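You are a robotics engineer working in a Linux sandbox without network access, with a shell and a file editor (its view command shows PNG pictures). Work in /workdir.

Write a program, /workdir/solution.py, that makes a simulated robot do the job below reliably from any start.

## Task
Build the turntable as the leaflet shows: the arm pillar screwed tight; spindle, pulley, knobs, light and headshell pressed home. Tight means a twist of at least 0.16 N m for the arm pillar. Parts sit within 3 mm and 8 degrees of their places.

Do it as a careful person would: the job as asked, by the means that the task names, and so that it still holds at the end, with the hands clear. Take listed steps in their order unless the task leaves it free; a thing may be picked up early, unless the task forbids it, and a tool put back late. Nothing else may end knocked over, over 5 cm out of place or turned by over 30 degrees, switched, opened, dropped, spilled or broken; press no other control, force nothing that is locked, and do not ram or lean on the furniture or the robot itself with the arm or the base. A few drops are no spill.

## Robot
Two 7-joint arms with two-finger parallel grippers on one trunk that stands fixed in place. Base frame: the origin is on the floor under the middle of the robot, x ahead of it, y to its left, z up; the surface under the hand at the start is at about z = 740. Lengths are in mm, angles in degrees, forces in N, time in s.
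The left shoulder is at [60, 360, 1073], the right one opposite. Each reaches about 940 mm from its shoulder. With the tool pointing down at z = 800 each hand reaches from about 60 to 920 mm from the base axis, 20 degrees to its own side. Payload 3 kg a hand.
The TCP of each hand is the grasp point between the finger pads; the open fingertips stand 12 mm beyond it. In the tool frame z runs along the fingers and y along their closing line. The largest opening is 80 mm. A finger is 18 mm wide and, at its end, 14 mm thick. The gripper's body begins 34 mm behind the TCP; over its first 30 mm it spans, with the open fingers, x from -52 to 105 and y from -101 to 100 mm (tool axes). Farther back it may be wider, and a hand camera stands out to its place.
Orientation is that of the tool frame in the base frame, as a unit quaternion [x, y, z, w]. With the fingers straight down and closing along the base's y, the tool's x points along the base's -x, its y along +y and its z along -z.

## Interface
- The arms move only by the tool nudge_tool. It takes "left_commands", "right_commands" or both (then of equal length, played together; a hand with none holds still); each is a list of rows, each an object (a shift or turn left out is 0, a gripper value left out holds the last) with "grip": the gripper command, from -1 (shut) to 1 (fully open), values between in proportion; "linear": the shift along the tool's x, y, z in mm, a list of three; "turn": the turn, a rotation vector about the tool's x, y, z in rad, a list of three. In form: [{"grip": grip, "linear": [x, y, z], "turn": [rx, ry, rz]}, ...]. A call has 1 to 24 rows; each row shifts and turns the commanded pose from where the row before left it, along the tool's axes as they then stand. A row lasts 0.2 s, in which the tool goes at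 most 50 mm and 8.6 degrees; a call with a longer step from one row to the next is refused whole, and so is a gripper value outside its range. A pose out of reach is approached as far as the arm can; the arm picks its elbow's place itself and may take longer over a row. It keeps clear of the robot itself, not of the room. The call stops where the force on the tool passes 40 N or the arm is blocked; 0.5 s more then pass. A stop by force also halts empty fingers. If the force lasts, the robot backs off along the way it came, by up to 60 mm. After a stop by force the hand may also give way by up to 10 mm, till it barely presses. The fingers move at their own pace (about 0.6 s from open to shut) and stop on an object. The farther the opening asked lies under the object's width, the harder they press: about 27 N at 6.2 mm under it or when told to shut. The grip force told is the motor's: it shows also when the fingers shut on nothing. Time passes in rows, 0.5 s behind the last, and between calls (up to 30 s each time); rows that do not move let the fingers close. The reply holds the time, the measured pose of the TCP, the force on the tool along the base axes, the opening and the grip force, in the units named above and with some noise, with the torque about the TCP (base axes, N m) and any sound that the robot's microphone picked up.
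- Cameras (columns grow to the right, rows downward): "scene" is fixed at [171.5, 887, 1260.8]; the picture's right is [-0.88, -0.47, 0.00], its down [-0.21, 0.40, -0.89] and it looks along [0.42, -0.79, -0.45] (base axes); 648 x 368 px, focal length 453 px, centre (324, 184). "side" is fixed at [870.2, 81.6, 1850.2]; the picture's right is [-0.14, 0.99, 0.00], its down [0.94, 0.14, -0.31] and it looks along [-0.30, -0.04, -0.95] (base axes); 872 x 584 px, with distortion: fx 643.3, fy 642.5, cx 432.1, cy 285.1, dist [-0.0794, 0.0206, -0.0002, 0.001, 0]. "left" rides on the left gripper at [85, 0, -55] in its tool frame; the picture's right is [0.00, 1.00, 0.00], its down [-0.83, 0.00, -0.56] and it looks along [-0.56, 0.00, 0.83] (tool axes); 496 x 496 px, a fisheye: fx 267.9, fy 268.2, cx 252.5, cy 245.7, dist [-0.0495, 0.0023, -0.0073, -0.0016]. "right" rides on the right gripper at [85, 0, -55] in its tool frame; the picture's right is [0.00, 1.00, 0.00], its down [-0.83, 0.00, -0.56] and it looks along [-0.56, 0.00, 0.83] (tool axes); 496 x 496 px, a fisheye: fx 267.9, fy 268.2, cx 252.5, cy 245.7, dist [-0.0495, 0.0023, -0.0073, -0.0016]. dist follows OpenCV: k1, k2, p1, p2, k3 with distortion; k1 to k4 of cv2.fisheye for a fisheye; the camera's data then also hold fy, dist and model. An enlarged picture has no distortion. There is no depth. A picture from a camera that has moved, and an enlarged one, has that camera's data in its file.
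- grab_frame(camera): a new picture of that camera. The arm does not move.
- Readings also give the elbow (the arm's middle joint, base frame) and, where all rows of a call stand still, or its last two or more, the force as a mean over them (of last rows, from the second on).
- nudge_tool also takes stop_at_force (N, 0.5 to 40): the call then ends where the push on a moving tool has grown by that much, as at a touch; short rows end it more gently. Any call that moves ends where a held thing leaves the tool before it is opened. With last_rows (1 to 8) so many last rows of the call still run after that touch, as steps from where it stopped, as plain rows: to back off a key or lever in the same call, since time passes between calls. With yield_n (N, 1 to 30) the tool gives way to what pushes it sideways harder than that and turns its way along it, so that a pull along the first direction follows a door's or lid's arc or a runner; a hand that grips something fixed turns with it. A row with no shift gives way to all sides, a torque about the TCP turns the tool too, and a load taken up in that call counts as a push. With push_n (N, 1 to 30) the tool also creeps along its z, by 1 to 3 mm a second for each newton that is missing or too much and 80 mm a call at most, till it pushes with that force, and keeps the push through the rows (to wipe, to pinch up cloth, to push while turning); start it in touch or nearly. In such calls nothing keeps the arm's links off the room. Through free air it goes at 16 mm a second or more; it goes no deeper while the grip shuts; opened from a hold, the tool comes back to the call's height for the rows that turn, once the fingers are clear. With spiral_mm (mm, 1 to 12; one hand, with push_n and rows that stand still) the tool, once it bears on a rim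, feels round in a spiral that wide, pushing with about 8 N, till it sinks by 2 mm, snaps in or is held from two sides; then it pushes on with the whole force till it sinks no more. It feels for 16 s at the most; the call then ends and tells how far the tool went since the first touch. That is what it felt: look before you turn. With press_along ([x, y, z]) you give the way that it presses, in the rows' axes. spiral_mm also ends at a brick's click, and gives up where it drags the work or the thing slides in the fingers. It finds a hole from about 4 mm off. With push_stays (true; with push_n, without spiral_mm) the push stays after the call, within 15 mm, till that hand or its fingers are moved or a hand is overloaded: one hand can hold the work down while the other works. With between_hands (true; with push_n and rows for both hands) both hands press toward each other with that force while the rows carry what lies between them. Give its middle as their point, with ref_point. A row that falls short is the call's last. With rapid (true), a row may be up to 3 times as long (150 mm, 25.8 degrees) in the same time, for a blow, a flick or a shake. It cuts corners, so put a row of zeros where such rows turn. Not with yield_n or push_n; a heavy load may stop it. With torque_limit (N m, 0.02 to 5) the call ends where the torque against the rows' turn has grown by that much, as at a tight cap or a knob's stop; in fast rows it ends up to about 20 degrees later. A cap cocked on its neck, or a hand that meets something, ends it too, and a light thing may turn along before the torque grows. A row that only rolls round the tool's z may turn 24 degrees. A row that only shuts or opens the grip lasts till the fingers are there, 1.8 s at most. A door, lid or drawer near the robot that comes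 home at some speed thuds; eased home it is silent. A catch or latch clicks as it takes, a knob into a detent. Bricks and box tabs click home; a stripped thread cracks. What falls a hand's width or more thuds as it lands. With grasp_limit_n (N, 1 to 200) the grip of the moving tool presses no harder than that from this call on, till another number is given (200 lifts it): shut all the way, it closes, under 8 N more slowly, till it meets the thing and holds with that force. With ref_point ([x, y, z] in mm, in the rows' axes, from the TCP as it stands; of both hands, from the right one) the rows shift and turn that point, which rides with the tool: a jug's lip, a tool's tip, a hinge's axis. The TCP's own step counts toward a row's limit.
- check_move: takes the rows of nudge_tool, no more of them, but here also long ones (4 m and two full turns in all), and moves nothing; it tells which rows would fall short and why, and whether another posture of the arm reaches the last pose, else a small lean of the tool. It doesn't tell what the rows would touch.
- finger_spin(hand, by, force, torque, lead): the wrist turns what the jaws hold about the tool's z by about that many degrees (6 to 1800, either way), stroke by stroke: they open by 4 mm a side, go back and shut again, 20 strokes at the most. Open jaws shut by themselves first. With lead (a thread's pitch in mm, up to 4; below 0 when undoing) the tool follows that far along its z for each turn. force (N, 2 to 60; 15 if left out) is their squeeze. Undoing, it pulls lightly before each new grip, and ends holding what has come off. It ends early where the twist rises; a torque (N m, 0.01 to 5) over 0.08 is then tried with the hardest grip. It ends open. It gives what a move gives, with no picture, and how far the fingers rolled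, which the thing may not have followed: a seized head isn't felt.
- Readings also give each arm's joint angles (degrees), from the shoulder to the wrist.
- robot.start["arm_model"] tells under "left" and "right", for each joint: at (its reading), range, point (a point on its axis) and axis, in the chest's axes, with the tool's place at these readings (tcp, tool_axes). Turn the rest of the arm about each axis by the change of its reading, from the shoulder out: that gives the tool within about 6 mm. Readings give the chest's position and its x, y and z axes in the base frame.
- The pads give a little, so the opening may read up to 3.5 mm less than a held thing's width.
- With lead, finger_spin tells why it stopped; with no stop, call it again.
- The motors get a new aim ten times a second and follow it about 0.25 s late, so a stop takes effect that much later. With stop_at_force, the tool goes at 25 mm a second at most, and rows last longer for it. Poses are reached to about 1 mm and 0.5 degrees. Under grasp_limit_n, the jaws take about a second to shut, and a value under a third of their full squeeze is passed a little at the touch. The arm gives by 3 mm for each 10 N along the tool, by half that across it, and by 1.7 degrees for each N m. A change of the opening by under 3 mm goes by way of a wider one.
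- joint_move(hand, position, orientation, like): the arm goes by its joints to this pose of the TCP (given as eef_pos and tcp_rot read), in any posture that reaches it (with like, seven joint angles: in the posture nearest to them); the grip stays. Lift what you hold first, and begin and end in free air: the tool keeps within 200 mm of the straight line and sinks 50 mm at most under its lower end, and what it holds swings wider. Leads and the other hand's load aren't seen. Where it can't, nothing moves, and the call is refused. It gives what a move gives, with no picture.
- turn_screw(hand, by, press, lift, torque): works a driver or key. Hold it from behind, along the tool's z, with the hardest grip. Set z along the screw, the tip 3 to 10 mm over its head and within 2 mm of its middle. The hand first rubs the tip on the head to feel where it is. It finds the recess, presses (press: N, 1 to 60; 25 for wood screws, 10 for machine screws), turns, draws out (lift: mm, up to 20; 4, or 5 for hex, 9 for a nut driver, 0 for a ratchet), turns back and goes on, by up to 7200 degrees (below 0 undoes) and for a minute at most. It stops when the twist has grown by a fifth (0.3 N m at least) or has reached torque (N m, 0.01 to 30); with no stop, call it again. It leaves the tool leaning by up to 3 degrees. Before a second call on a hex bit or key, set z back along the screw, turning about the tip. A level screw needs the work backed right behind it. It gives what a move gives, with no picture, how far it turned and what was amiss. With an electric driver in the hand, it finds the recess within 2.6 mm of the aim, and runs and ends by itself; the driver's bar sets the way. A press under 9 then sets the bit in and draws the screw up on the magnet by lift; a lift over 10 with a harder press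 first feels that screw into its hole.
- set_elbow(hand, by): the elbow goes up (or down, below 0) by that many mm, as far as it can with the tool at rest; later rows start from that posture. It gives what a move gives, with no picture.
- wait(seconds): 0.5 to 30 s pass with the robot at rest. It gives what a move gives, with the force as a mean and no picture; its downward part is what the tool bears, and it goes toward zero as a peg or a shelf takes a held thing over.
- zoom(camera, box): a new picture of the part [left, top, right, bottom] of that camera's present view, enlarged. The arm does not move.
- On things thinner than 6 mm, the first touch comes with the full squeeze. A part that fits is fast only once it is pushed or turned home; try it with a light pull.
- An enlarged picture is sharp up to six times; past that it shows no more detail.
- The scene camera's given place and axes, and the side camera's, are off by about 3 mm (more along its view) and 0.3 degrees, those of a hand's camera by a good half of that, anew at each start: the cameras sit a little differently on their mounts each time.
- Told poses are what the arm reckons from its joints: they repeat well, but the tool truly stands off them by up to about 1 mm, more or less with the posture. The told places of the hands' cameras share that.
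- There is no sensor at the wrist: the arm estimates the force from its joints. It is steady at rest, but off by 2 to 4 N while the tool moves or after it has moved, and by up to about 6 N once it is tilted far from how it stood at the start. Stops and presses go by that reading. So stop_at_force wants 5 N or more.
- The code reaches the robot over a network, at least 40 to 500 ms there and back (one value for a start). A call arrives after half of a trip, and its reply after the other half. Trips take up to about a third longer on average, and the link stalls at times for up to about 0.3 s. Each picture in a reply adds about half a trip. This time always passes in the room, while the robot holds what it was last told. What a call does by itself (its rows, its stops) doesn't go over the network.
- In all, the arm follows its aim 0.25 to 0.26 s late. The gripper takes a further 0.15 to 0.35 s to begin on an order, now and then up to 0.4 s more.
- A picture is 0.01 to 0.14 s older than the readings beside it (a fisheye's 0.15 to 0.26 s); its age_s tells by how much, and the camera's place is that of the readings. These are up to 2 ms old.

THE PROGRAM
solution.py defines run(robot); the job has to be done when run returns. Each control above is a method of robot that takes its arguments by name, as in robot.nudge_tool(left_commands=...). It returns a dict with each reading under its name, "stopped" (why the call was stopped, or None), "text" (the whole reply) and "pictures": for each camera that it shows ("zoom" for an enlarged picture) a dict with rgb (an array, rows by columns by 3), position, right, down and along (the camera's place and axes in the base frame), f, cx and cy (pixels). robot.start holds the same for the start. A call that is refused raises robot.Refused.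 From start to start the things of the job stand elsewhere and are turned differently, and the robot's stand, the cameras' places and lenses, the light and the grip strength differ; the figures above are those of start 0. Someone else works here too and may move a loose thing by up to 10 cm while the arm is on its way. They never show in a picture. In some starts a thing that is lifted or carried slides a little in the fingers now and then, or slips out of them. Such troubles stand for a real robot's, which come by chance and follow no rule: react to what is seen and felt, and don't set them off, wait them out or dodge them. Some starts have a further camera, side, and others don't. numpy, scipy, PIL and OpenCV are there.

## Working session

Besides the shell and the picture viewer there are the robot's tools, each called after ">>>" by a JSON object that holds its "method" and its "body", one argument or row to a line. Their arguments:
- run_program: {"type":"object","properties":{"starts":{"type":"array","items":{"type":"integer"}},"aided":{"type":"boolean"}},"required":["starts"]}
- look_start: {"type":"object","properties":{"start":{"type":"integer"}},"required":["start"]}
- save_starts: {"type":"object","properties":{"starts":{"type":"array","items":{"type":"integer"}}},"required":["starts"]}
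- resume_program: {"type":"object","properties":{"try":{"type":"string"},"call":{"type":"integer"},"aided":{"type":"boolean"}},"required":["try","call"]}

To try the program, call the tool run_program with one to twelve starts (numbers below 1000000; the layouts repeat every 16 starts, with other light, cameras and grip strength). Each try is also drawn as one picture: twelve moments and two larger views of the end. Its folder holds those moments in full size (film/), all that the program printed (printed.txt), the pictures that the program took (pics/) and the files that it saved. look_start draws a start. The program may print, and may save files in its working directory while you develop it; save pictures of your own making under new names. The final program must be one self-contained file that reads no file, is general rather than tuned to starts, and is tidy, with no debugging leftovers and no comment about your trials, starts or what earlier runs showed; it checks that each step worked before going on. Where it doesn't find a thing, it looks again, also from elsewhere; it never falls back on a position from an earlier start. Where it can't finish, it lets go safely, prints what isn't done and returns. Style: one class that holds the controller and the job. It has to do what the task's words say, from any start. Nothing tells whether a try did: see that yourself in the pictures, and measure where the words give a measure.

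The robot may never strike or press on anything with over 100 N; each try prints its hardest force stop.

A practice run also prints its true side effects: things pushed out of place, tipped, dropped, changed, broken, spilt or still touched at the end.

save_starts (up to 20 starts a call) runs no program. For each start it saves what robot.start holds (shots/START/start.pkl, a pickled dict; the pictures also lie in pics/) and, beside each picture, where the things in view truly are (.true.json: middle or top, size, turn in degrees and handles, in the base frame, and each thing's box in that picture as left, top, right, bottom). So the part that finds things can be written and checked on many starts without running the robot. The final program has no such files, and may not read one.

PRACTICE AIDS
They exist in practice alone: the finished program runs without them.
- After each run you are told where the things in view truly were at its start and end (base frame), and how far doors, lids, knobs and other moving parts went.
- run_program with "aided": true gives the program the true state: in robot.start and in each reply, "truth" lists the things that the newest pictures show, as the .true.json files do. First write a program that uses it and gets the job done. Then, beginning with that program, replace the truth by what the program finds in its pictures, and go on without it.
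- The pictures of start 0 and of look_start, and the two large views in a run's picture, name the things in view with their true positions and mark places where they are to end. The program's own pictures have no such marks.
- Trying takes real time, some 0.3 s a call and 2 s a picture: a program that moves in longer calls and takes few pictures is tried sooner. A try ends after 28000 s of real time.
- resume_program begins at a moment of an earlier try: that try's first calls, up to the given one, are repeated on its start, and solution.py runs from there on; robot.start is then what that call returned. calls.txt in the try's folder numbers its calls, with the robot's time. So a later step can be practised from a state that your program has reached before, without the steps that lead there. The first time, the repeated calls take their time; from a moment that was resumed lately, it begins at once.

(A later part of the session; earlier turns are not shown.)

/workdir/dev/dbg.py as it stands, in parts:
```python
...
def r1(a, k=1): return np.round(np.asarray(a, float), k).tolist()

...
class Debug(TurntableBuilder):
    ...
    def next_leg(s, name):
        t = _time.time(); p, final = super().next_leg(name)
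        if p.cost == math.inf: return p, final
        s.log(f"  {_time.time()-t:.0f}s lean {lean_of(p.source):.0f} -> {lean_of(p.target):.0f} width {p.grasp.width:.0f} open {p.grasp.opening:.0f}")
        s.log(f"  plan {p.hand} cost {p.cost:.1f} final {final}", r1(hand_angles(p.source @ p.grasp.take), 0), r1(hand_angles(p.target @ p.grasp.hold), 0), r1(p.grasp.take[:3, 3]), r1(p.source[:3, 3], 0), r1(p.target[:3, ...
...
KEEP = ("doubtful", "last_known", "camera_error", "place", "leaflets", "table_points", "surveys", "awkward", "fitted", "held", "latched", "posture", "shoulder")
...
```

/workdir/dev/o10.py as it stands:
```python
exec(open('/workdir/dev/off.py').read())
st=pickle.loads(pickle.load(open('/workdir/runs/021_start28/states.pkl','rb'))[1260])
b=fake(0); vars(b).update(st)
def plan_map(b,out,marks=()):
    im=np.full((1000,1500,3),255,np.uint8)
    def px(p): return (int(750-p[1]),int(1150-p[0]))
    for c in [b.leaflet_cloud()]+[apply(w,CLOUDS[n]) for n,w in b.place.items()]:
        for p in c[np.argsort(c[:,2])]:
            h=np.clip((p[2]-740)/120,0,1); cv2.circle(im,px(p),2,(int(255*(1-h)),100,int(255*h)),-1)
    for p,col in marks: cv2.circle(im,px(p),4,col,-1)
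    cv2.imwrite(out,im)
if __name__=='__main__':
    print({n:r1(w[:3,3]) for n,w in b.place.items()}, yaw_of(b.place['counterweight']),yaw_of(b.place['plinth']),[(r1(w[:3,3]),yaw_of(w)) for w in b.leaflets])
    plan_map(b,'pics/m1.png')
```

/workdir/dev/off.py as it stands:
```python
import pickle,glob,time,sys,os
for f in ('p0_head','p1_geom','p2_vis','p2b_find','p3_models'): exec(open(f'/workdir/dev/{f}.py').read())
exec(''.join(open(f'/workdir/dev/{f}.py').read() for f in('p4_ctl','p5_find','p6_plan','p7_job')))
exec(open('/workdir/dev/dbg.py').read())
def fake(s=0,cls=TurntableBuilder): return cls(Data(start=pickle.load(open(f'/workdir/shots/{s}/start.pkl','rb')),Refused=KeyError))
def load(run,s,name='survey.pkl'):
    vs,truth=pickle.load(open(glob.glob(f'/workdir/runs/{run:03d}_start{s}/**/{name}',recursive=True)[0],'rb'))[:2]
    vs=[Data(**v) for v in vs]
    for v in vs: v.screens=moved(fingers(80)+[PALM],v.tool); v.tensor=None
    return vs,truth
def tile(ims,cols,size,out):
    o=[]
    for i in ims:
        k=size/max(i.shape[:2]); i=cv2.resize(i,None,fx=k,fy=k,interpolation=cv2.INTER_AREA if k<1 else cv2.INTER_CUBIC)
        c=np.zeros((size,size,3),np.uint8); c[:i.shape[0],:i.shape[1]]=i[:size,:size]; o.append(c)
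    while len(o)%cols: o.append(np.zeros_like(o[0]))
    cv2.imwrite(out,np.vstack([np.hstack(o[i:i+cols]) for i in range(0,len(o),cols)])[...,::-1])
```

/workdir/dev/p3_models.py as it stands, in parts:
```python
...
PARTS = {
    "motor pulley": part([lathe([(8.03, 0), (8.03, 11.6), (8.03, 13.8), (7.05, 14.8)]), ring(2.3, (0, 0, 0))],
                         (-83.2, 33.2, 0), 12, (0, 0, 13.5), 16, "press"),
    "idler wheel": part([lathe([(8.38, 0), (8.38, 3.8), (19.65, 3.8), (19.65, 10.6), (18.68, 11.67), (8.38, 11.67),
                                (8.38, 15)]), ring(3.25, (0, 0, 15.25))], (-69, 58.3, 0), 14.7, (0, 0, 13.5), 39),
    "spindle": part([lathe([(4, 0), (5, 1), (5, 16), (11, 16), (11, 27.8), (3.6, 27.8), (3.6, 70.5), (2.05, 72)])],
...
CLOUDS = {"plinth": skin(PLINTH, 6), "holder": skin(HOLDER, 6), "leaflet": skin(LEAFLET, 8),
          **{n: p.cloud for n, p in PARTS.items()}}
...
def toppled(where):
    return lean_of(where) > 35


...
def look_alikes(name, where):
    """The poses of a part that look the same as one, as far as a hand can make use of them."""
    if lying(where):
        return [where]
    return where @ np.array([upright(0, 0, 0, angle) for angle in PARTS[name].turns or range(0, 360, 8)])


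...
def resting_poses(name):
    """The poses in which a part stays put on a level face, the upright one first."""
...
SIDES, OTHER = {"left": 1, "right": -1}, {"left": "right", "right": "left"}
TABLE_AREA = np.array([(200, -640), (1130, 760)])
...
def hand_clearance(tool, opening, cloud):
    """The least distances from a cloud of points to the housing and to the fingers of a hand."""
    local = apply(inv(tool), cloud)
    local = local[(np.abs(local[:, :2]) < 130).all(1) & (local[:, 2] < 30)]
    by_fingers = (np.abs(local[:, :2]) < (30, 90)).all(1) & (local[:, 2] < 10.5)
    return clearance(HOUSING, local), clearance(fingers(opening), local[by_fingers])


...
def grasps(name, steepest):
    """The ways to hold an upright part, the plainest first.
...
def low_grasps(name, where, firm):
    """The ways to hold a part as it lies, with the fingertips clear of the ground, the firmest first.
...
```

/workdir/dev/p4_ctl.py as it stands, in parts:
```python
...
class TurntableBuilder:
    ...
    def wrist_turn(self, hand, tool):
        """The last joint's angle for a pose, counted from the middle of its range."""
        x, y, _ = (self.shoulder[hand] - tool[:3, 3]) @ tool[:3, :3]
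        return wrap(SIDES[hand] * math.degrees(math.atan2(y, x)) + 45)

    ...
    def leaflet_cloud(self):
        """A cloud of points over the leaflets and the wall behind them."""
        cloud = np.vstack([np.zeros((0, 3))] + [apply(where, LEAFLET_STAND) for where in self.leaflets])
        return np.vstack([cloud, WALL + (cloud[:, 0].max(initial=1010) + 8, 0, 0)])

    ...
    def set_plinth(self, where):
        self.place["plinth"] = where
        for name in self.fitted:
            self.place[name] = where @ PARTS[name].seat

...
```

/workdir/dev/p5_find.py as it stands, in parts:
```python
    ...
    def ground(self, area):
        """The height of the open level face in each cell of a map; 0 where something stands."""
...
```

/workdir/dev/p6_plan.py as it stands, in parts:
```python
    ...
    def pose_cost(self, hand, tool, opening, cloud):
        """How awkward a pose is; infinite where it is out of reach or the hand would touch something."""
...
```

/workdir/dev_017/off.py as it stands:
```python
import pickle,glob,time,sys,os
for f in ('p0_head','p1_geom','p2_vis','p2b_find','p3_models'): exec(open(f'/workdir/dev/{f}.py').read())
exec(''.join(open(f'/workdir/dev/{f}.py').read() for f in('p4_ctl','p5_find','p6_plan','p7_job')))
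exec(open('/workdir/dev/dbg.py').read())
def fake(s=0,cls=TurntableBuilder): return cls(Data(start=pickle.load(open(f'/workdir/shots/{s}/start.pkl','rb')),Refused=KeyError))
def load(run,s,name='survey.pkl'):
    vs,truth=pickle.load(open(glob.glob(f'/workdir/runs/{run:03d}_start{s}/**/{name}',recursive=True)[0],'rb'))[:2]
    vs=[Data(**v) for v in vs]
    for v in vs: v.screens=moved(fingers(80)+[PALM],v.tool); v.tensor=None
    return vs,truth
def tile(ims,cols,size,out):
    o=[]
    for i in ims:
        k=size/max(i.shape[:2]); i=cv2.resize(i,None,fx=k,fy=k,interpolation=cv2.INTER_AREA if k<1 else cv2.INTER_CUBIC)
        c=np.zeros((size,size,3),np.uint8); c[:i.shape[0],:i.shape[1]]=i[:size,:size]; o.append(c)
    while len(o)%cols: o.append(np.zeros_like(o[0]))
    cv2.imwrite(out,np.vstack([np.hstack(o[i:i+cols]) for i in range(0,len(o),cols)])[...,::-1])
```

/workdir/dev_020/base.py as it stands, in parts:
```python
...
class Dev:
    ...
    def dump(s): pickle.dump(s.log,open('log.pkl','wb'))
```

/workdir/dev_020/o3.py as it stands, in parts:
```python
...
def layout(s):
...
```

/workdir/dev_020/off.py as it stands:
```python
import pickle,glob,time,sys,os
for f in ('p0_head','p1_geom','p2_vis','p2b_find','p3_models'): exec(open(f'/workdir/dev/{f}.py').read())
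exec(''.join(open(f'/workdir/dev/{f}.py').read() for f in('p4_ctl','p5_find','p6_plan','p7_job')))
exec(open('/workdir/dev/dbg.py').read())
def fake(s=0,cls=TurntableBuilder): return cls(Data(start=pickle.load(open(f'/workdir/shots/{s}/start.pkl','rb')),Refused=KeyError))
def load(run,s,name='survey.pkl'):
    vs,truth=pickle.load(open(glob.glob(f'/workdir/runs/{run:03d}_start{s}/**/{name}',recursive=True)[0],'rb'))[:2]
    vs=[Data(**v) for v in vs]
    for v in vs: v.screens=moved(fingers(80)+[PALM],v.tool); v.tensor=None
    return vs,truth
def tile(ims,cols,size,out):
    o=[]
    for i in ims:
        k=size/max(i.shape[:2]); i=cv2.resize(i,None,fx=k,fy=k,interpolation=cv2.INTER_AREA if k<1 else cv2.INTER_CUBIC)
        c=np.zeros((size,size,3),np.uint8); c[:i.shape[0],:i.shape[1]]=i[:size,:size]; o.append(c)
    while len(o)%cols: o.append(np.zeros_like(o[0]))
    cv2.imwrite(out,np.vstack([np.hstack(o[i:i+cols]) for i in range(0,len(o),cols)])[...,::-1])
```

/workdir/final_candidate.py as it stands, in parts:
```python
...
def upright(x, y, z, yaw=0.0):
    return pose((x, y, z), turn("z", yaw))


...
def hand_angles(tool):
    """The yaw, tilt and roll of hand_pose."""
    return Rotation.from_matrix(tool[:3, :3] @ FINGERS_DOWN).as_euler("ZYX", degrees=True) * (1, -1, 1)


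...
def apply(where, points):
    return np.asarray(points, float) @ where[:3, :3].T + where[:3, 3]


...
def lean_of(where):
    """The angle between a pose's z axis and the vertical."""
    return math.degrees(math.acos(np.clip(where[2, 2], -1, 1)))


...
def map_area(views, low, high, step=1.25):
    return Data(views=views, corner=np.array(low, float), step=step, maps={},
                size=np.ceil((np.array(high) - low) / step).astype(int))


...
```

View /workdir/pics/m1.png

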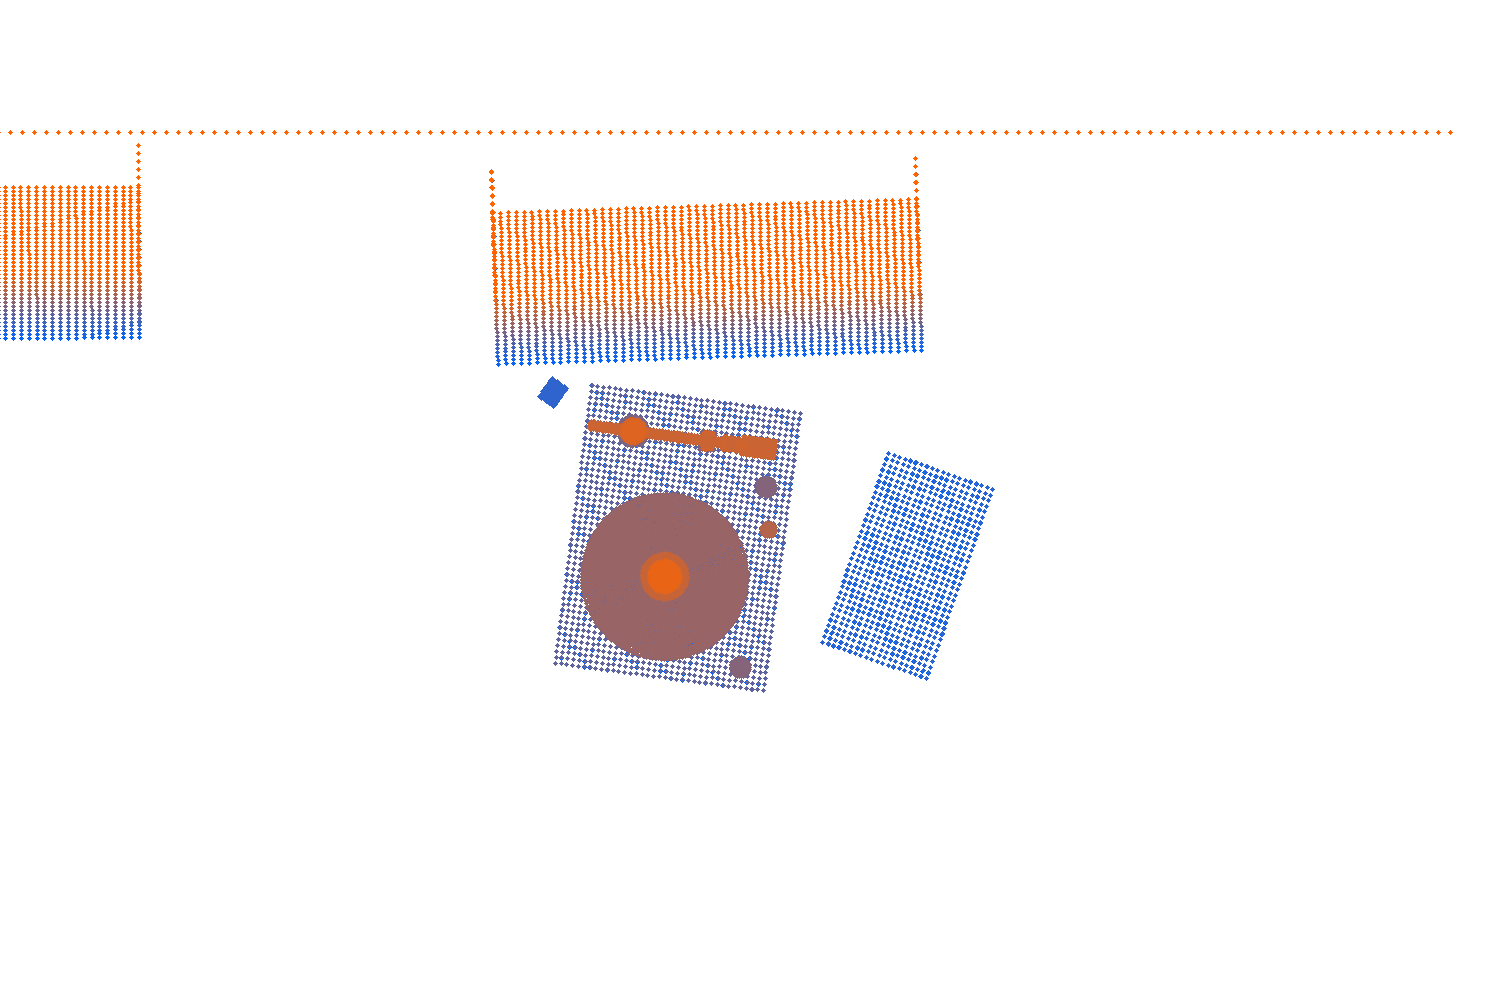

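```bash
cd /workdir && for d in runs/020_start{1,6,9,13} runs/021_start{7,8,11,14,15} runs/022_start10; do echo "== $d"; tac $d/log.txt | sed '/INSTALL counterweight held=True/q' | tac | grep -v "^#[0-9]* *cross" | cut -c1-170 | sed 's/\.0\b//g'; done
```

```text
== runs/020_start1
#589 INSTALL counterweight held=True sim 969 real 1473
#593   f142 plinth wide: 0.67 at [552.8, -26.1, 784.2] d [0.1, 0.1, 0.1] rot [0, -0.1, 0.2] err [-0.2, 0.9, 0.2] tilt 0
#593   f143 plinth near: 0.60 at [552.3, -25.5, 784.2] d [-0.5, 0.6, -0] rot [-0, -0, -0] err [-0.7, 1.5, 0.2] tilt 0
#594   f144 held counterweight: 0.83 at [470.5, -155, 885.1] d [-0.1, 0, 0.2] rot [-0, 0.7, 0] err [-0.5, 1, 0.1] tilt 90
#613   advance 30.1:0 28.9:1 27.2:0 25.4:0 24.3:1 22.5:1 20.9:1 16.7:2 12.8:1 9:1 4.6:1 3.7:1 2.2:1 1:1 -0.3:0 grip 21.8 32.1
#616   f145 seated counterweight: 0.79 at [465.7, -124.4, 820.8] d [0.3, -0.2, -0.2] rot [0.5, 0, 0.2] err [-1.3, 1.6, -0.2] tilt 90
== runs/020_start6
#833 INSTALL counterweight held=True sim 1406 real 2210
#837   f171 plinth wide: 0.70 at [557.9, 78.9, 784] d [-0.4, -0.3, -0.1] rot [0, 0, 0.2] err [-1.1, -0.1, 0] tilt 0
#837   f172 plinth near: 0.78 at [557.9, 79.3, 784] d [-0.1, 0.4, 0] rot [-0, -0, -0] err [-1.1, 0.3, 0] tilt 0
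#838   f173 held counterweight: 0.63 at [440.6, -18.5, 886.5] d [0, -0, -0.1] rot [-0, -0.3, 0] err [-0.4, -0.5, 0.5] tilt 90
#856   advance 29.8:0 28.4:1 27.1:1 25.9:0 24.6:1 22.9:2 21.7:1 17.5:1 13.1:1 9.2:1 5.6:1 4.1:1 2.8:0 0.4:-1 grip 21.8 43.9
#859   f174 seated counterweight: 0.83 at [444.9, 9.3, 820.6] d [-0.4, -0.2, -0.5] rot [0.3, 0.2, 0.2] err [-1.1, 0.3, -0.4] tilt 90
== runs/020_start9
#643 INSTALL counterweight held=True sim 1096 real 1636
#647   f150 plinth wide: 0.78 at [654.9, 88, 784] d [-0.5, -0.1, -0.1] rot [0, 0.1, 0.1] err [0.9, 1, 0] tilt 0
#647   f151 plinth near: 0.67 at [654.5, 88.1, 784] d [-0.3, 0.1, 0] rot [-0, 0, 0] err [0.5, 1.1, 0] tilt 0
#648   f152 held counterweight: 0.82 at [785, 3.8, 856.8] d [0, -0, -0.3] rot [-0, -0.3, 0.1] err [2, 0.8, -0.2] tilt 90
#668   advance 30.4:0 29:0 27.5:1 25.9:1 24.5:1 23.1:0 21.8:0 17.1:0 13.9:0 9.8:1 5.3:1 3.9:1 2.5:1 1.3:1 -0.4:1 grip 21.8 41.8
#671   f153 seated counterweight: 0.80 at [753.4, 0.9, 821] d [-0.1, -0.2, 0.1] rot [0.1, 0.1, 0.3] err [0.4, 0.9, 0] tilt 90
== runs/020_start13
#733 INSTALL counterweight held=True sim 1220 real 1835
#737   f153 plinth wide: 0.69 at [698, 118, 784] d [1.1, 0.5, -0.1] rot [0, -0, -0] err [2, -1, 0] tilt 0
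#737   f154 plinth near: 0.43 at [697.8, 118.2, 784] d [-0.2, 0.2, -0] rot [0, 0, -0] err [1.8, -0.8, 0] tilt 0
#738   f155 held counterweight: 0.75 at [556.5, 178.5, 887.5] d [0.1, 0, -0.8] rot [-0, 0.2, 0.1] err [3.5, 0.5, -0.5] tilt 90
#759   advance 30:0 28.9:0 27.3:1 25.5:1 24.5:1 22.6:1 21.7:1 17:1 13.1:1 9.5:1 5.1:1 4.2:3 2.3:2 1.3:3 -0.2:2 -0.1:1 grip 21.9 21.1
#762   f156 seated counterweight: 0.88 at [586.6, 187.8, 820.7] d [0.1, -0.6, -0.4] rot [-0.3, -0.1, 0.7] err [2.6, -0.2, -0.3] tilt 90
== runs/021_start7
#715 INSTALL counterweight held=True sim 1292 real 1993
#719   f156 plinth wide: 0.89 at [653.8, 53.5, 784] d [0.5, 0.5, -0.1] rot [0, 0.1, 0] err [-0.2, 0.5, 0] tilt 0
#719   f157 plinth near: 0.72 at [653.4, 53.6, 784] d [-0.3, 0.1, 0] rot [-0, 0, 0] err [-0.6, 0.6, 0] tilt 0
#720   f158 held counterweight: 0.56 at [767.5, -46.3, 854.8] d [-0, -0, 0.2] rot [-0, 0, -0] err [-1.5, -0.3, 0.8] tilt 90
#740   advance 29.7:0 28.7:1 27.1:-0 25.7:1 24.4:1 22.5:-0 21.4:0 16.7:0 13.1:1 9.4:1 5.2:0 3.6:2 2.2:1 0.2:3 1.1:1 grip 21.6 42.1
#743   f159 seated counterweight: 0.84 at [740.1, -47.2, 820.9] d [-0.2, 0.6, -0] rot [0.4, -0.2, 0.5] err [-0.9, -0.2, -0.1] tilt 90
== runs/021_start8
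#643 INSTALL counterweight held=True sim 1066 real 1647
#647   f144 plinth wide: 0.67 at [478.5, 66.4, 784] d [1.3, 0.4, -0.1] rot [0, 0, 0.1] err [1.5, -0.6, 0] tilt 0
#647   f145 plinth near: 0.55 at [478.2, 66.8, 784] d [-0.3, 0.4, -0] rot [-0, -0, -0] err [1.2, -0.2, 0] tilt 0
#648   f146 held counterweight: 0.74 at [375.7, -47.2, 886.6] d [0.1, 0, -0.4] rot [-0, -1.1, 0] err [0.7, 1.8, -1.4] tilt 90
#667   advance 30.3:0 28:0 26.8:0 25.4:0 23.4:1 22.4:1 20.4:0 16.8:0 13:1 8.8:-1 5:-1 3.7:0 1.8:-1 0.3:0 grip 21.7 20.2
#670   f147 seated counterweight: 0.89 at [375.9, -18.4, 820.2] d [-0, -1.1, -0.8] rot [-0.6, -0.4, -0.1] err [0.9, 0.6, -0.8] tilt 90
== runs/021_start11
#656 INSTALL counterweight held=True sim 994 real 1662
#660   f148 plinth wide: 0.84 at [592.1, 66.9, 784.1] d [-0.3, 0.4, -0] rot [0, 0, 0.1] err [0.1, 0.9, 0.1] tilt 0
#660   f149 plinth near: 0.67 at [591.8, 66.7, 784] d [-0.4, -0.2, -0] rot [0, 0, -0] err [-0.2, 0.7, 0] tilt 0
#661   f150 held counterweight: 0.74 at [716.7, -22.5, 856.5] d [-0, 0.2, -0.2] rot [0.2, -1.3, -0] err [1.7, 0.5, -0.5] tilt 90
#681   advance 30.3:0 29:0 27.4:1 26.1:-0 24.1:0 22.8:0 21.5:1 17.6:0 13.5:1 9.3:2 4.9:1 3.6:1 2.5:1 0.6:1 0.2:1 grip 21.6 29.8
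#684   f151 seated counterweight: 0.89 at [684.2, -24.8, 820.3] d [-0.5, 0.6, -0.7] rot [-0, -0.2, 1.3] err [0.2, 0.2, -0.7] tilt 90
== runs/021_start14
#642 INSTALL counterweight held=True sim 1087 real 1700
#646   f148 plinth wide: 0.87 at [464.5, 174.5, 784] d [0.2, 0.1, -0.1] rot [0, 0.1, 0] err [2.5, 0.5, 0] tilt 0
#646   f149 plinth near: 0.78 at [464.2, 174.7, 784] d [-0.3, 0.2, 0] rot [-0, -0, 0] err [2.2, 0.7, 0] tilt 0
#647   f150 held counterweight: 0.86 at [599.3, 101.3, 855.1] d [-0.1, 0, -0.1] rot [-0, 0.6, 0] err [2.3, 0.3, -0.9] tilt 90
#666   advance 29.7:0 28.8:-1 26.5:-0 25.4:-0 23.7:0 23.2:3 20.7:-0 17.3:1 12.6:1 8.7:1 4.5:0 3.3:2 2.5:1 0.3:0 grip 21.7 22
#669   f151 seated counterweight: 0.87 at [569.3, 94.7, 820.7] d [-0, -0, -0.2] rot [-0.1, -0.5, 0.5] err [2.3, -0.3, -0.3] tilt 90
== runs/021_start15
#769 INSTALL counterweight held=True sim 1618 real 3121
#773   f142 plinth wide: 0.89 at [618.7, 11.6, 784] d [-1.7, 1.3, -0.1] rot [0, 0.1, 0.1] err [-0.3, 1.6, 0] tilt 0
#773   f143 plinth near: 0.74 at [618.5, 11.4, 784] d [-0.2, -0.2, -0] rot [0, 0, -0] err [-0.5, 1.4, 0] tilt 0
#774   f144 held counterweight: 0.79 at [734.5, -90.9, 858.1] d [0.1, 0.1, -0.1] rot [0.1, 0.2, 0] err [0.5, 1.1, 0.1] tilt 91
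#794   advance 30.3:0 29.3:1 27.4:1 26.1:1 24.4:-0 23.2:1 21.1:2 17.7:2 13.6:0 9.7:1 5.3:2 3.9:1 2.7:2 1:2 -0:1 grip 21.6 41.9
#797   f145 seated counterweight: 0.85 at [702.7, -88.7, 820.5] d [-0.4, 0.7, -0.4] rot [0.1, 0.3, -0.2] err [-0.3, 1.3, -0.5] tilt 90
== runs/022_start10
#682 INSTALL counterweight held=True sim 1376 real 226
#686   f12 plinth wide: 0.68 at [615.8, 86.8, 784.1] d [1.5, -0.4, -0] rot [-0, -0, 0] err [2.8, -1.2, 0.1] tilt 0
#686   f13 plinth near: 0.82 at [615, 87.8, 784.1] d [0.1, 0.9, 0] rot [-0, 0, -0] err [2, -0.2, 0.1] tilt 0
#687   f14 held counterweight: 0.86 at [505.8, -22.1, 886.2] d [0.3, 0, -0.2] rot [0.1, 1.1, 0.1] err [1.8, 0.9, -0.8] tilt 90
#706   advance 29.5:0 28.7:-0 27.4:-0 25.1:1 24.1:1 22.3:1 21:1 16.8:0 12.4:1 9:1 4.7:2 3.2:1 1.8:1 0.4:1 grip 21.6 36.1
#709   f15 seated counterweight: 0.59 at [509.3, 7.1, 821] d [0.3, -0.4, -0.1] rot [-0, 0.3, 1.4] err [1.3, -0.9, 1] tilt 90
#709 SETBACK the counterweight does not sit in its seat
#751 SURVEY 23s [[865, 111], [863, 872], [1076, 529]] doubtful ['counterweight'] missing [] off [('headshell', [5.3, -0.4, -0.3])]
#751 INSTALL counterweight held=False sim 1498 real 440
#756   SEEK counterweight 4s [(np.float64(0.03), [485, 26, 794], 0), (np.float64(0.03), [485, 26, 794], 90), (np.float64(0.03), [485, 26, 794], 90), (np
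#756   INSPECT counterweight [509, 10, 832] -> 0.03 ([485, 25.8, 794.5], 0) {'centre': [508, 8, 832], 'tilt': 90, 'yaw': -3}
#756   SEEK counterweight 39s [(np.float64(0.35), [277, -215, 751], 90), (np.float64(0.35), [277, -218, 750], 0), (np.float64(0.33), [277, -218, 750], 0
#766   SEEK counterweight 4s [(np.float64(0.13), [611, 43, 822], 0), (np.float64(0.13), [612, 43, 822], 90), (np.float64(0.12), [611, 43, 822], 90), (np
#766   INSPECT counterweight [592, 68, 821] -> 0.13 ([611.4, 42.6, 821.7], 0) {'centre': [508, 8, 832], 'tilt': 90, 'yaw': -3}
#775   SEEK counterweight 3s [(np.float64(0.26), [277, -246, 752], 0), (np.float64(0.24), [277, -246, 751], 0), (np.float64(0.23), [277, -246, 752], 180
#775   INSPECT counterweight [277, -215, 751] -> 0.26 ([277, -246.2, 751.6], 0) {'centre': [508, 8, 832], 'tilt': 90, 'yaw': -3}
#784   SEEK counterweight 3s [(np.float64(0.28), [255, -19, 751], 0), (np.float64(0.28), [255, -19, 751], 0), (np.float64(0.26), [255, -19, 751], 180), 
#784   INSPECT counterweight [274, -11, 749] -> 0.28 ([254.7, -19.5, 751.2], 0) {'centre': [508, 8, 832], 'tilt': 90, 'yaw': -3}
#784   SEEK counterweight 58s [(np.float64(0.3), [747, 684, 750], 90), (np.float64(0.3), [747, 684, 750], 90), (np.float64(0.29), [747, 684, 750], 90), 
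#793   SEEK counterweight 4s [(np.float64(0.17), [675, 145, 822], 0), (np.float64(0.16), [675, 145, 822], 90), (np.float64(0.15), [675, 145, 822], 180),
#793   INSPECT counterweight [652, 138, 822] -> 0.17 ([675, 145.2, 821.8], 0) {'centre': [508, 8, 832], 'tilt': 90, 'yaw': -3}
#801   SEEK counterweight 5s [(np.float64(0.12), [272, -6, 748], 90), (np.float64(0.12), [272, -6, 748], 90), (np.float64(0.12), [272, -6, 748], 90), (n
#801   INSPECT counterweight [274, 14, 749] -> 0.12 ([272.3, -5.6, 748.2], 90) {'centre': [508, 8, 832], 'tilt': 90, 'yaw': -3}
#809   SEEK counterweight 6s [(np.float64(0.14), [657, 137, 820], 90), (np.float64(0.14), [657, 137, 820], 90), (np.float64(0.13), [657, 137, 820], 90),
#809   INSPECT counterweight [668, 113, 822] -> 0.14 ([657.1, 137.2, 819.6], 90) {'centre': [508, 8, 832], 'tilt': 90, 'yaw': -3}
#809   0s lean 0 -> 0 width 22 open 46
#809   plan right cost 0.9 final True [107, 0, -0] [86, -0, 0] [0, 0, 14] [255, -19, 740] [508, 9, 821]
#817   f16 counterweight: 0.08 at [254, -24.3, 740.2] d [-0.2, -0.2, -0] rot [-0, -0, 0.7] err [-254, -32.3, -79.8] tilt 90
#817   f17 counterweight: 0.08 at [254.2, -24.4, 740.1] d [0, -0.3, -0.1] rot [-0.8, -0.1, 0.1] err [-253.8, -32.4, -79.9] tilt 90
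#817 SETBACK the counterweight is not where it was
#863 SURVEY 30s [[864, 110], [863, 872], [1076, 493]] doubtful ['counterweight'] missing [] off [('headshell', [4.7, -0.2, -0.3]), ('counterweight', [-253.3, 
#863 INSTALL counterweight held=False sim 1866 real 950
#870   SEEK counterweight 3s [(np.float64(0.22), [254, -25, 751], 90), (np.float64(0.22), [254, -25, 751], 180), (np.float64(0.21), [254, -25, 751], 90)
#870   INSPECT counterweight [255, -19, 751] -> 0.22 ([254.1, -24.7, 750.8], 90) {'centre': [508, 8, 832], 'tilt': 90, 'yaw': -3}
#870   SEEK counterweight 21s [(np.float64(0.62), [278, 10, 752], 1), (np.float64(0.6), [278, 2, 750], 1), (np.float64(0.6), [278, 8, 752], 90), (np.flo
#881   SEEK counterweight 4s [(np.float64(0.27), [255, 21, 751], 0), (np.float64(0.26), [255, 21, 751], 0), (np.float64(0.25), [255, 21, 751], 180), (np
#881   INSPECT counterweight [278, 10, 752] -> 0.27 ([255, 21.4, 751], 0) {'centre': [508, 8, 832], 'tilt': 90, 'yaw': -3}
#891   SEEK counterweight 4s [(np.float64(0.19), [277, -244, 751], 0), (np.float64(0.19), [257, -219, 751], 0), (np.float64(0.19), [275, -251, 749], 90)
#891   INSPECT counterweight [278, -221, 750] -> 0.19 ([276.8, -244.1, 751], 0) {'centre': [508, 8, 832], 'tilt': 90, 'yaw': -3}
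#902   SEEK counterweight 4s [(np.float64(0.31), [287, -38, 751], 0), (np.float64(0.3), [255, -42, 751], 0), (np.float64(0.3), [255, -42, 751], 0), (np.
#902   INSPECT counterweight [278, -43, 750] -> 0.31 ([287.4, -37.8, 751.1], 0) {'centre': [508, 8, 832], 'tilt': 90, 'yaw': -3}
#902   SEEK counterweight 79s [(np.float64(0.3), [746, 686, 749], 90), (np.float64(0.3), [746, 686, 749], 90), (np.float64(0.29), [746, 686, 749], 90), 
#911   SEEK counterweight 5s [(np.float64(0.11), [599, 92, 822], 90), (np.float64(0.1), [599, 92, 822], 90), (np.float64(0.1), [599, 92, 822], 90), (np.
#911   INSPECT counterweight [594, 71, 822] -> 0.11 ([598.6, 92.3, 821.8], 90) {'centre': [508, 8, 832], 'tilt': 90, 'yaw': -3}
#918   SEEK counterweight 7s [(np.float64(0.1), [632, 143, 820], 90), (np.float64(0.1), [632, 143, 820], 90), (np.float64(0.1), [632, 143, 820], 90), (n
#918   INSPECT counterweight [643, 135, 821] -> 0.10 ([631.7, 143, 819.7], 90) {'centre': [508, 8, 832], 'tilt': 90, 'yaw': -3}
#926   SEEK counterweight 6s [(np.float64(0.17), [676, 142, 820], 90), (np.float64(0.16), [675, 142, 820], 90), (np.float64(0.16), [675, 142, 820], 90),
#926   INSPECT counterweight [667, 131, 822] -> 0.17 ([675.6, 142.4, 819.5], 90) {'centre': [508, 8, 832], 'tilt': 90, 'yaw': -3}
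#936   SEEK counterweight 8s [(np.float64(0.14), [477, -5, 793], 90), (np.float64(0.13), [477, -5, 793], 90), (np.float64(0.11), [496, -24, 751], 0), (n
#936   INSPECT counterweight [499, -8, 793] -> 0.14 ([477.4, -4.6, 792.7], 90) {'centre': [508, 8, 832], 'tilt': 90, 'yaw': -3}
#936   0s lean 0 -> 0 width 22 open 46
#936   plan left cost 1.3 final True [-169, 0, 0] [-94, 0, -0] [0, 0, 14] [287, -38, 740] [508, 10, 821]
#946   f18 counterweight: 0.14 at [291.4, -45.4, 740.1] d [-0.1, -0.7, -0] rot [0, 0, 0] err [-216.6, -53.4, -79.9] tilt 90
#946   f19 counterweight: 0.14 at [291.7, -45.4, 739.8] d [0.2, -0.7, -0.3] rot [0.4, -1.2, -0.5] err [-216.3, -53.4, -80.2] tilt 90
#946 SETBACK the counterweight is not where it was
#993 SURVEY 31s [[863, 110], [863, 872], [1077, 467]] doubtful ['counterweight'] missing [] off [('headshell', [4.7, 0.1, 0.3]), ('counterweight', [-220.6, -4
#993 INSTALL counterweight held=False sim 2300 real 1498
#1002   SEEK counterweight 3s [(np.float64(0.27), [275, -36, 751], 90), (np.float64(0.16), [289, -13, 751], 0), (np.float64(0.16), [274, -39, 749], 90),
#1002   INSPECT counterweight [287, -38, 751] -> 0.27 ([275, -36, 750.8], 90) {'centre': [508, 8, 832], 'tilt': 90, 'yaw': -3}
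#1002   SEEK counterweight 24s [(np.float64(0.18), [276, -29, 752], 0), (np.float64(0.16), [282, -278, 751], 0), (np.float64(0.16), [276, -29, 752], 90)
#1007   SEEK counterweight 4s [(np.float64(0.3), [256, -48, 751], 0), (np.float64(0.28), [256, -48, 751], 0), (np.float64(0.28), [256, -48, 751], 90), (
#1007   INSPECT counterweight [280, -52, 751] -> 0.30 ([256.1, -48.2, 751.2], 0) {'centre': [508, 8, 832], 'tilt': 90, 'yaw': -3}
#1012   SEEK counterweight 4s [(np.float64(0.3), [277, -237, 751], 0), (np.float64(0.3), [277, -236, 751], 0), (np.float64(0.29), [277, -236, 751], 180)
#1012   INSPECT counterweight [276, -205, 751] -> 0.30 ([277, -236.6, 751.2], 0) {'centre': [508, 8, 832], 'tilt': 90, 'yaw': -3}
#1012   SEEK counterweight 78s [(np.float64(0.23), [654, 4, 822], 0), (np.float64(0.23), [652, 4, 823], 0), (np.float64(0.22), [741, 730, 751], 90), (np
#1022   SEEK counterweight 9s [(np.float64(0.15), [661, 7, 820], 90), (np.float64(0.15), [660, 7, 820], 90), (np.float64(0.15), [660, 7, 820], 90), (np.
#1022   INSPECT counterweight [654, 4, 822] -> 0.15 ([660.5, 7.1, 819.6], 90) {'centre': [508, 8, 832], 'tilt': 90, 'yaw': -3}
#1027   SEEK counterweight 5s [(np.float64(0.11), [622, 115, 822], 0), (np.float64(0.11), [622, 115, 822], 0), (np.float64(0.11), [622, 115, 822], 180),
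#1027   INSPECT counterweight [600, 102, 821] -> 0.11 ([622.2, 115.3, 821.9], 0) {'centre': [508, 8, 832], 'tilt': 90, 'yaw': -3}
#1036   SEEK counterweight 5s [(np.float64(0.15), [637, 145, 820], 90), (np.float64(0.15), [637, 145, 820], 90), (np.float64(0.14), [637, 145, 820], 90)
#1036   INSPECT counterweight [633, 143, 819] -> 0.15 ([636.7, 144.5, 819.7], 90) {'centre': [508, 8, 832], 'tilt': 90, 'yaw': -3}
#1041   SEEK counterweight 8s [(np.float64(0.13), [464, 174, 751], 90), (np.float64(0.12), [464, 174, 751], 90), (np.float64(0.12), [465, 172, 751], 0),
#1041   INSPECT counterweight [486, 204, 796] -> 0.13 ([464.2, 174.1, 751], 90) {'centre': [508, 8, 832], 'tilt': 90, 'yaw': -3}
#1041   0s lean 0 -> 0 width 22 open 46
#1041   plan left cost 1.3 final True [-180, 0, -0] [-94, -0, -0] [0, 0, 14] [277, -237, 740] [507, 10, 821]
#1045   f20 counterweight: 0.30 at [276.7, -229.7, 740.2] d [-0.3, -0.1, 0] rot [-0, 0, -0.2] err [-231.3, -237.7, -79.8] tilt 90
#1045   f21 counterweight: 0.36 at [276.1, -230.3, 739.3] d [-0.9, -0.7, -0.8] rot [-2.6, 2, -0.3] err [-231.9, -238.3, -80.7] tilt 90
#1047   f22 counterweight: 0.23 at [276.7, -229.5, 740.2] d [-0.5, 0.2, -0] rot [-0, 0, -0.1] err [-231.3, -237.5, -79.8] tilt 90
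#1047   f23 counterweight: 0.31 at [275.9, -230, 739.1] d [-1.3, -0.4, -1] rot [-1.9, 2.4, 0.3] err [-232.1, -238, -80.9] tilt 90
#1055   f24 counterweight: 0.17 at [276.6, -227.9, 740.2] d [-0.1, 0.1, 0] rot [0, 0, 0] err [-231.4, -235.9, -79.8] tilt 90
#1055   f25 counterweight: 0.17 at [276.7, -227.9, 740.3] d [-0.1, 0.1, 0.1] rot [0.1, 0.1, -0.1] err [-231.3, -235.9, -79.7] tilt 90
#1055 SETBACK the counterweight is not where it was
#1100 SURVEY 30s [[865, 110], [863, 872], [1077, 527]] doubtful ['counterweight'] missing [] off [('headshell', [5.6, -0.4, -0.1]), ('counterweight', [-231.3,
#1100 INSTALL counterweight held=False sim 2640 real 1971
#1109   SEEK counterweight 4s [(np.float64(0.21), [277, -260, 751], 0), (np.float64(0.2), [275, -256, 749], 90), (np.float64(0.19), [275, -256, 749], 90
#1109   INSPECT counterweight [277, -229, 751] -> 0.21 ([277.2, -259.7, 751.1], 0) {'centre': [508, 8, 832], 'tilt': 90, 'yaw': -3}
#1109   SEEK counterweight 12s [(np.float64(0.33), [277, -215, 751], 90), (np.float64(0.32), [277, -218, 750], 0), (np.float64(0.32), [276, -16, 750], 0
#1117   SEEK counterweight 76s [(np.float64(0.3), [592, 64, 821], 0), (np.float64(0.29), [592, 67, 822], 90), (np.float64(0.28), [747, 684, 749], 90), (
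#1128   SEEK counterweight 5s [(np.float64(0.15), [614, 37, 822], 90), (np.float64(0.15), [614, 38, 822], 90), (np.float64(0.13), [613, 40, 822], 0), (n
#1128   INSPECT counterweight [592, 64, 821] -> 0.15 ([614.1, 37.5, 821.7], 90) {'centre': [508, 8, 832], 'tilt': 90, 'yaw': -3}
#1138   SEEK counterweight 5s [(np.float64(0.15), [672, 146, 822], 0), (np.float64(0.15), [672, 146, 822], 0), (np.float64(0.14), [672, 146, 822], 90), 
#1138   INSPECT counterweight [649, 138, 821] -> 0.15 ([671.9, 146, 821.7], 0) {'centre': [508, 8, 832], 'tilt': 90, 'yaw': -3}
#1146   SEEK counterweight 7s [(np.float64(0.07), [580, -179, 771], 90), (np.float64(0.05), [598, -176, 771], 90), (np.float64(0.05), [578, -178, 769], 
#1146   INSPECT counterweight [588, -156, 770] -> 0.07 ([579.8, -178.6, 770.8], 90) {'centre': [508, 8, 832], 'tilt': 90, 'yaw': -3}
#1156   SEEK counterweight 4s [(np.float64(0.14), [667, 13, 822], 0), (np.float64(0.13), [658, 12, 822], 0), (np.float64(0.13), [667, 13, 822], 180), (n
#1156   INSPECT counterweight [664, 35, 822] -> 0.14 ([667.2, 12.8, 821.7], 0) {'centre': [508, 8, 832], 'tilt': 90, 'yaw': -3}
#1156 SETBACK the counterweight is not to be seen
#1200 SURVEY 31s [[864, 110], [863, 873], [1076, 493]] doubtful ['counterweight'] missing [] off [('headshell', [4.8, -0.2, -0.1]), ('counterweight', [600.9, 
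#1200 INSTALL counterweight held=False sim 2966 real 2402
#1200   SEEK counterweight 13s [(np.float64(0.53), [278, -234, 751], 1), (np.float64(0.52), [278, -221, 750], 1), (np.float64(0.52), [278, -5, 750], 90)
#1208   SEEK counterweight 4s [(np.float64(0.28), [257, -230, 751], 0), (np.float64(0.26), [257, -230, 751], 90), (np.float64(0.25), [257, -230, 751], 1
#1208   INSPECT counterweight [278, -234, 751] -> 0.28 ([257.2, -230.5, 750.8], 0) {'centre': [508, 8, 832], 'tilt': 90, 'yaw': -3}
#1225   SEEK counterweight 3s [(np.float64(0.27), [263, 5, 751], 90), (np.float64(0.27), [263, 5, 751], 90), (np.float64(0.27), [266, 7, 751], 0), (np.f
#1225   INSPECT counterweight [278, -5, 750] -> 0.27 ([262.7, 4.7, 750.9], 90) {'centre': [508, 8, 832], 'tilt': 90, 'yaw': -3}
#1225   SEEK counterweight 73s [(np.float64(0.38), [593, 72, 822], 0), (np.float64(0.35), [594, 71, 822], 0), (np.float64(0.34), [593, 72, 822], 90), (n
#1235   SEEK counterweight 4s [(np.float64(0.13), [600, 93, 822], 0), (np.float64(0.13), [600, 93, 822], 0), (np.float64(0.12), [598, 88, 819], 90), (np
#1235   INSPECT counterweight [593, 72, 822] -> 0.13 ([600.2, 93, 821.6], 0) {'centre': [508, 8, 832], 'tilt': 90, 'yaw': -3}
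#1242   SEEK counterweight 10s [(np.float64(0.2), [478, -8, 751], 0), (np.float64(0.18), [478, -8, 751], 0), (np.float64(0.17), [478, -8, 751], 90), (np
#1242   INSPECT counterweight [502, -10, 792] -> 0.20 ([477.8, -7.9, 751], 0) {'centre': [508, 8, 832], 'tilt': 90, 'yaw': -3}
#1250   SEEK counterweight 5s [(np.float64(0.17), [677, 142, 820], 90), (np.float64(0.17), [677, 142, 820], 90), (np.float64(0.17), [677, 142, 820], 90)
#1250   INSPECT counterweight [670, 131, 821] -> 0.17 ([677.5, 141.8, 819.6], 90) {'centre': [508, 8, 832], 'tilt': 90, 'yaw': -3}
#1260   SEEK counterweight 4s [(np.float64(0.11), [595, 55, 822], 90), (np.float64(0.11), [595, 55, 822], 0), (np.float64(0.1), [595, 55, 822], 90), (np
#1260   INSPECT counterweight [619, 71, 822] -> 0.11 ([594.6, 55.1, 821.9], 90) {'centre': [508, 8, 832], 'tilt': 90, 'yaw': -3}
#1260   0s lean 0 -> 0 width 22 open 46
#1260   plan left cost 0.9 final True [-90, 0, 0] [-94, -0, -0] [0, 0, 14] [257, -230, 740] [508, 10, 821]
#1270   f26 counterweight: 0.21 at [255.6, -237.5, 739.9] d [0.1, -0, 0] rot [0, -0, 0.3] err [-252.4, -245.5, -80.1] tilt 90
#1270   f27 counterweight: 0.21 at [255.6, -237.2, 740.3] d [0.2, 0.2, 0.4] rot [-0.1, -0, 0.3] err [-252.4, -245.2, -79.7] tilt 90
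#1270 SETBACK the counterweight is not where it was
#1315 SURVEY 31s [[863, 110], [862, 872], [1078, 467]] doubtful ['counterweight'] missing [] off [('headshell', [4.5, 0.2, 0.2]), ('counterweight', [-250.8, -
#1315 INSTALL counterweight held=False sim 3333 real 2838
#1324   SEEK counterweight 4s [(np.float64(0.2), [271, -210, 751], 0), (np.float64(0.2), [272, -210, 751], 0), (np.float64(0.19), [271, -210, 751], 90),
#1324   INSPECT counterweight [257, -230, 751] -> 0.20 ([271.2, -209.7, 751.1], 0) {'centre': [508, 8, 832], 'tilt': 90, 'yaw': -3}
#1324   SEEK counterweight 10s [(np.float64(0.25), [276, -336, 750], 0), (np.float64(0.23), [276, -336, 750], 90), (np.float64(0.23), [276, -336, 750], 
#1329   SEEK counterweight 4s [(np.float64(0.13), [283, -313, 748], 90), (np.float64(0.13), [283, -313, 748], 90), (np.float64(0.12), [254, -344, 751], 
#1329   INSPECT counterweight [276, -336, 750] -> 0.13 ([282.9, -313.1, 747.8], 90) {'centre': [508, 8, 832], 'tilt': 90, 'yaw': -3}
#1334   SEEK counterweight 4s [(np.float64(0.16), [295, -398, 751], 90), (np.float64(0.15), [254, -373, 751], 0), (np.float64(0.15), [255, -373, 751], 0
#1334   INSPECT counterweight [276, -363, 751] -> 0.16 ([295.4, -398.2, 751], 90) {'centre': [508, 8, 832], 'tilt': 90, 'yaw': -3}
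#1339   SEEK counterweight 3s [(np.float64(0.13), [254, -391, 751], 0), (np.float64(0.12), [254, -391, 751], 90), (np.float64(0.12), [254, -391, 751], 0
#1339   INSPECT counterweight [276, -385, 751] -> 0.13 ([254.4, -390.6, 751], 0) {'centre': [508, 8, 832], 'tilt': 90, 'yaw': -3}
#1339   SEEK counterweight 71s [(np.float64(0.25), [746, 680, 749], 90), (np.float64(0.25), [746, 680, 749], 90), (np.float64(0.25), [746, 680, 749], 90
#1351 SETBACK the counterweight is not to be seen
```

```bash
cd /workdir && cat > dev/o11.py <<'EOF'
__name__='x'; exec(open('/workdir/dev/o3.py').read())
# sample landing spots, keep those for which no grasp (first leg) exists
def first_ok(b,n,w,holds):
    cloud=np.vstack([b.cloud(n),b.leaflet_cloud()]); cloud=cloud[norm(cloud-w[:3,3],axis=1)<380]
    for g in holds:
        for h in SIDES:
            if b.pose_cost(h,w@g.take,g.opening,cloud)<math.inf: return True
    return False
cases=[];N=0;t0=time.time()
for s in map(int,sys.argv[1:]):
    b=layout(s); rng=np.random.default_rng(s+100)
    for n in PARTS:
        if n not in b.place: b.fitted.append(n); b.set_plinth(b.place['plinth']); continue
        src=b.place.pop(n); seat=b.place['plinth']@PARTS[n].seat
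        if n not in('platter','tonearm'):
            ar=map_area([],*TABLE_AREA,2.5); g=b.ground(ar); others=KDTree(np.vstack([b.cloud(),b.leaflet_cloud()]))
            rs=resting_poses(n)
            for rep in range(3):
                for it in range(3000):
                    f=rng.uniform(0.05,1); xy=src[:2,3]*(1-f)+seat[:2,3]*f+rng.normal(0,45,2); i,j=((xy-ar.corner)/2.5).astype(int)
                    if not(0<i<g.shape[0] and 0<j<g.shape[1]) or xy[0]>1000: continue
                    h=g[i,j]
                    if h<=0: continue
                    w=upright(*xy,h,rng.uniform(0,360))@rs[rng.integers(len(rs))]; c=apply(w,CLOUDS[n]); c=c[c[:,2]>h+4]
                    ij=((c[:,:2]-ar.corner)/2.5).astype(int)
                    if others.query(c)[0].min()>2.5 and (g[ij[:,0],ij[:,1]]<=h).all() and (g[ij[:,0],ij[:,1]]>0).all(): break
                N+=1
                if not first_ok(b,n,w,low_grasps(n,w,False)) and (toppled(w) or not any(first_ok(b,n,p,grasps(n,60)) for p in look_alikes(n,w)[::2])):
                    cases.append((s,n,w,pickle.dumps({k:getattr(b,k) for k in KEEP}))); print(s,n,r1(w[:3,3],0),round(lean_of(w)),r1(apply(inv(b.place['plinth']),w[:3,3]),0),flush=True)
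        b.fitted.append(n); b.set_plinth(b.place['plinth'])
print(len(cases),N,time.time()-t0); pickle.dump(cases,open(f'/tmp/cases{sys.argv[1]}.pkl','wb'))
EOF
export OMP_NUM_THREADS=1 OPENBLAS_NUM_THREADS=1; (timeout 560 python3 dev/o11.py 0 1 2 3 4 5 > /tmp/a.txt 2>&1 & timeout 560 python3 dev/o11.py 8 9 10 11 12 13 > /tmp/b.txt 2>&1; wait); cat /tmp/a.txt /tmp/b.txt
```

```text
(no output)
```

```bash
cd /workdir && export OMP_NUM_THREADS=1 OPENBLAS_NUM_THREADS=1; cat > /tmp/t.py <<'EOF'
exec(open('/workdir/dev/off.py').read())
for n in PARTS:
    t=time.time(); rs=resting_poses(n); t1=time.time(); w=upright(500,0,740,20)@rs[-1]; g=low_grasps(n,w,False); t2=time.time(); f=low_grasps(n,w,True)
    print(n,len(rs),len(g),len(f),f"{t1-t:.1f} {t2-t1:.1f} {time.time()-t2:.1f}",flush=True)
EOF
timeout 300 python3 /tmp/t.py
```

```text
motor pulley 3 1728 760 0.0 1.0 0.4
idler wheel 2 3361 681 0.0 3.3 0.8
spindle 2 4209 1460 0.0 3.9 1.5
stylus light 2 2423 914 0.0 1.9 0.8
pitch knob 3 3384 1228 0.0 2.0 0.8
volume knob 3 3384 1228 0.0 1.9 0.8
arm pillar 2 5635 1319 0.0 6.2 1.9
arm rest 5 4406 2130 0.0 4.6 2.1
platter 2 0 0 0.0 1.1 0.6
record weight 3 6116 1471 0.0 7.3 2.1
tonearm 5 2687 1052 0.0 2.4 1.0
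headshell 7 3724 1221 0.0 4.7 1.7
counterweight 6 3704 1512 0.0 2.5 1.1
```

```bash
cd /workdir && export OMP_NUM_THREADS=1 OPENBLAS_NUM_THREADS=1; cat > /tmp/t.py <<'EOF'
__name__='x'; exec(open('/workdir/dev/o10.py').read())
n='counterweight'; w=b.place[n]; cloud=np.vstack([b.cloud(n),b.leaflet_cloud()]); cloud=cloud[norm(cloud-w[:3,3],axis=1)<380]
t=time.time(); H=low_grasps(n,w,False); res=[]
for g in H:
    T=w@g.take; hc=hand_clearance(T,g.opening,cloud)
    res.append((min(hc[0]-3.5,hc[1]-1),r1(hc),r1(hand_angles(T),0),r1(T[:3,3],0),round(g.opening),[round(b.wrist_turn(h,T)) for h in SIDES],[round(b.pose_cost(h,T,g.opening,cloud),1) for h in SIDES]))
res.sort(key=lambda r:-r[0]); print(time.time()-t); [print(r) for r in res[:12]]
t=time.time(); p,f=b.next_leg(n); print(p.cost,f,time.time()-t)
EOF
timeout 500 python3 /tmp/t.py
```

```text
18.363927841186523
(np.float64(-0.28481777436888933), [3.2, 7.6], [135.0, -22.0, 0.0], [749.0, 205.0, 765.0], 33, [-176, -43], [inf, inf])
(np.float64(-1.0), [3.5, 0.0], [15.0, -0.0, 0.0], [756.0, 196.0, 754.0], 42, [73, 69], [inf, inf])
(np.float64(-1.0), [4.2, 0.0], [15.0, -0.0, 0.0], [756.0, 196.0, 758.0], 42, [73, 69], [inf, inf])
(np.float64(-1.0), [2.6, 0.0], [5.0, -0.0, 0.0], [762.0, 197.0, 754.0], 42, [63, 79], [inf, inf])
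(np.float64(-1.0), [2.6, 0.0], [5.0, -0.0, 0.0], [762.0, 197.0, 758.0], 42, [63, 79], [inf, inf])
(np.float64(-1.0), [2.9, 0.0], [15.0, -0.0, 0.0], [762.0, 198.0, 754.0], 42, [73, 69], [inf, inf])
(np.float64(-1.0), [5.0, 0.0], [15.0, -0.0, 0.0], [762.0, 198.0, 758.0], 42, [73, 69], [inf, inf])
(np.float64(-1.0), [4.2, 0.0], [15.0, -0.0, 0.0], [756.0, 196.0, 763.0], 42, [73, 69], [inf, inf])
(np.float64(-1.0), [2.6, 0.0], [5.0, -0.0, 0.0], [762.0, 197.0, 763.0], 42, [63, 79], [inf, inf])
(np.float64(-1.0), [6.9, 0.0], [15.0, -0.0, 0.0], [762.0, 198.0, 763.0], 42, [73, 69], [inf, inf])
(np.float64(-1.0), [2.9, 0.0], [5.0, -0.0, 0.0], [768.0, 195.0, 763.0], 37, [63, 78], [inf, inf])
(np.float64(-1.0), [2.7, 0.0], [5.0, -11.0, -0.0], [756.0, 197.0, 764.0], 42, [62, 77], [inf, inf])
inf True 85.91047215461731
```

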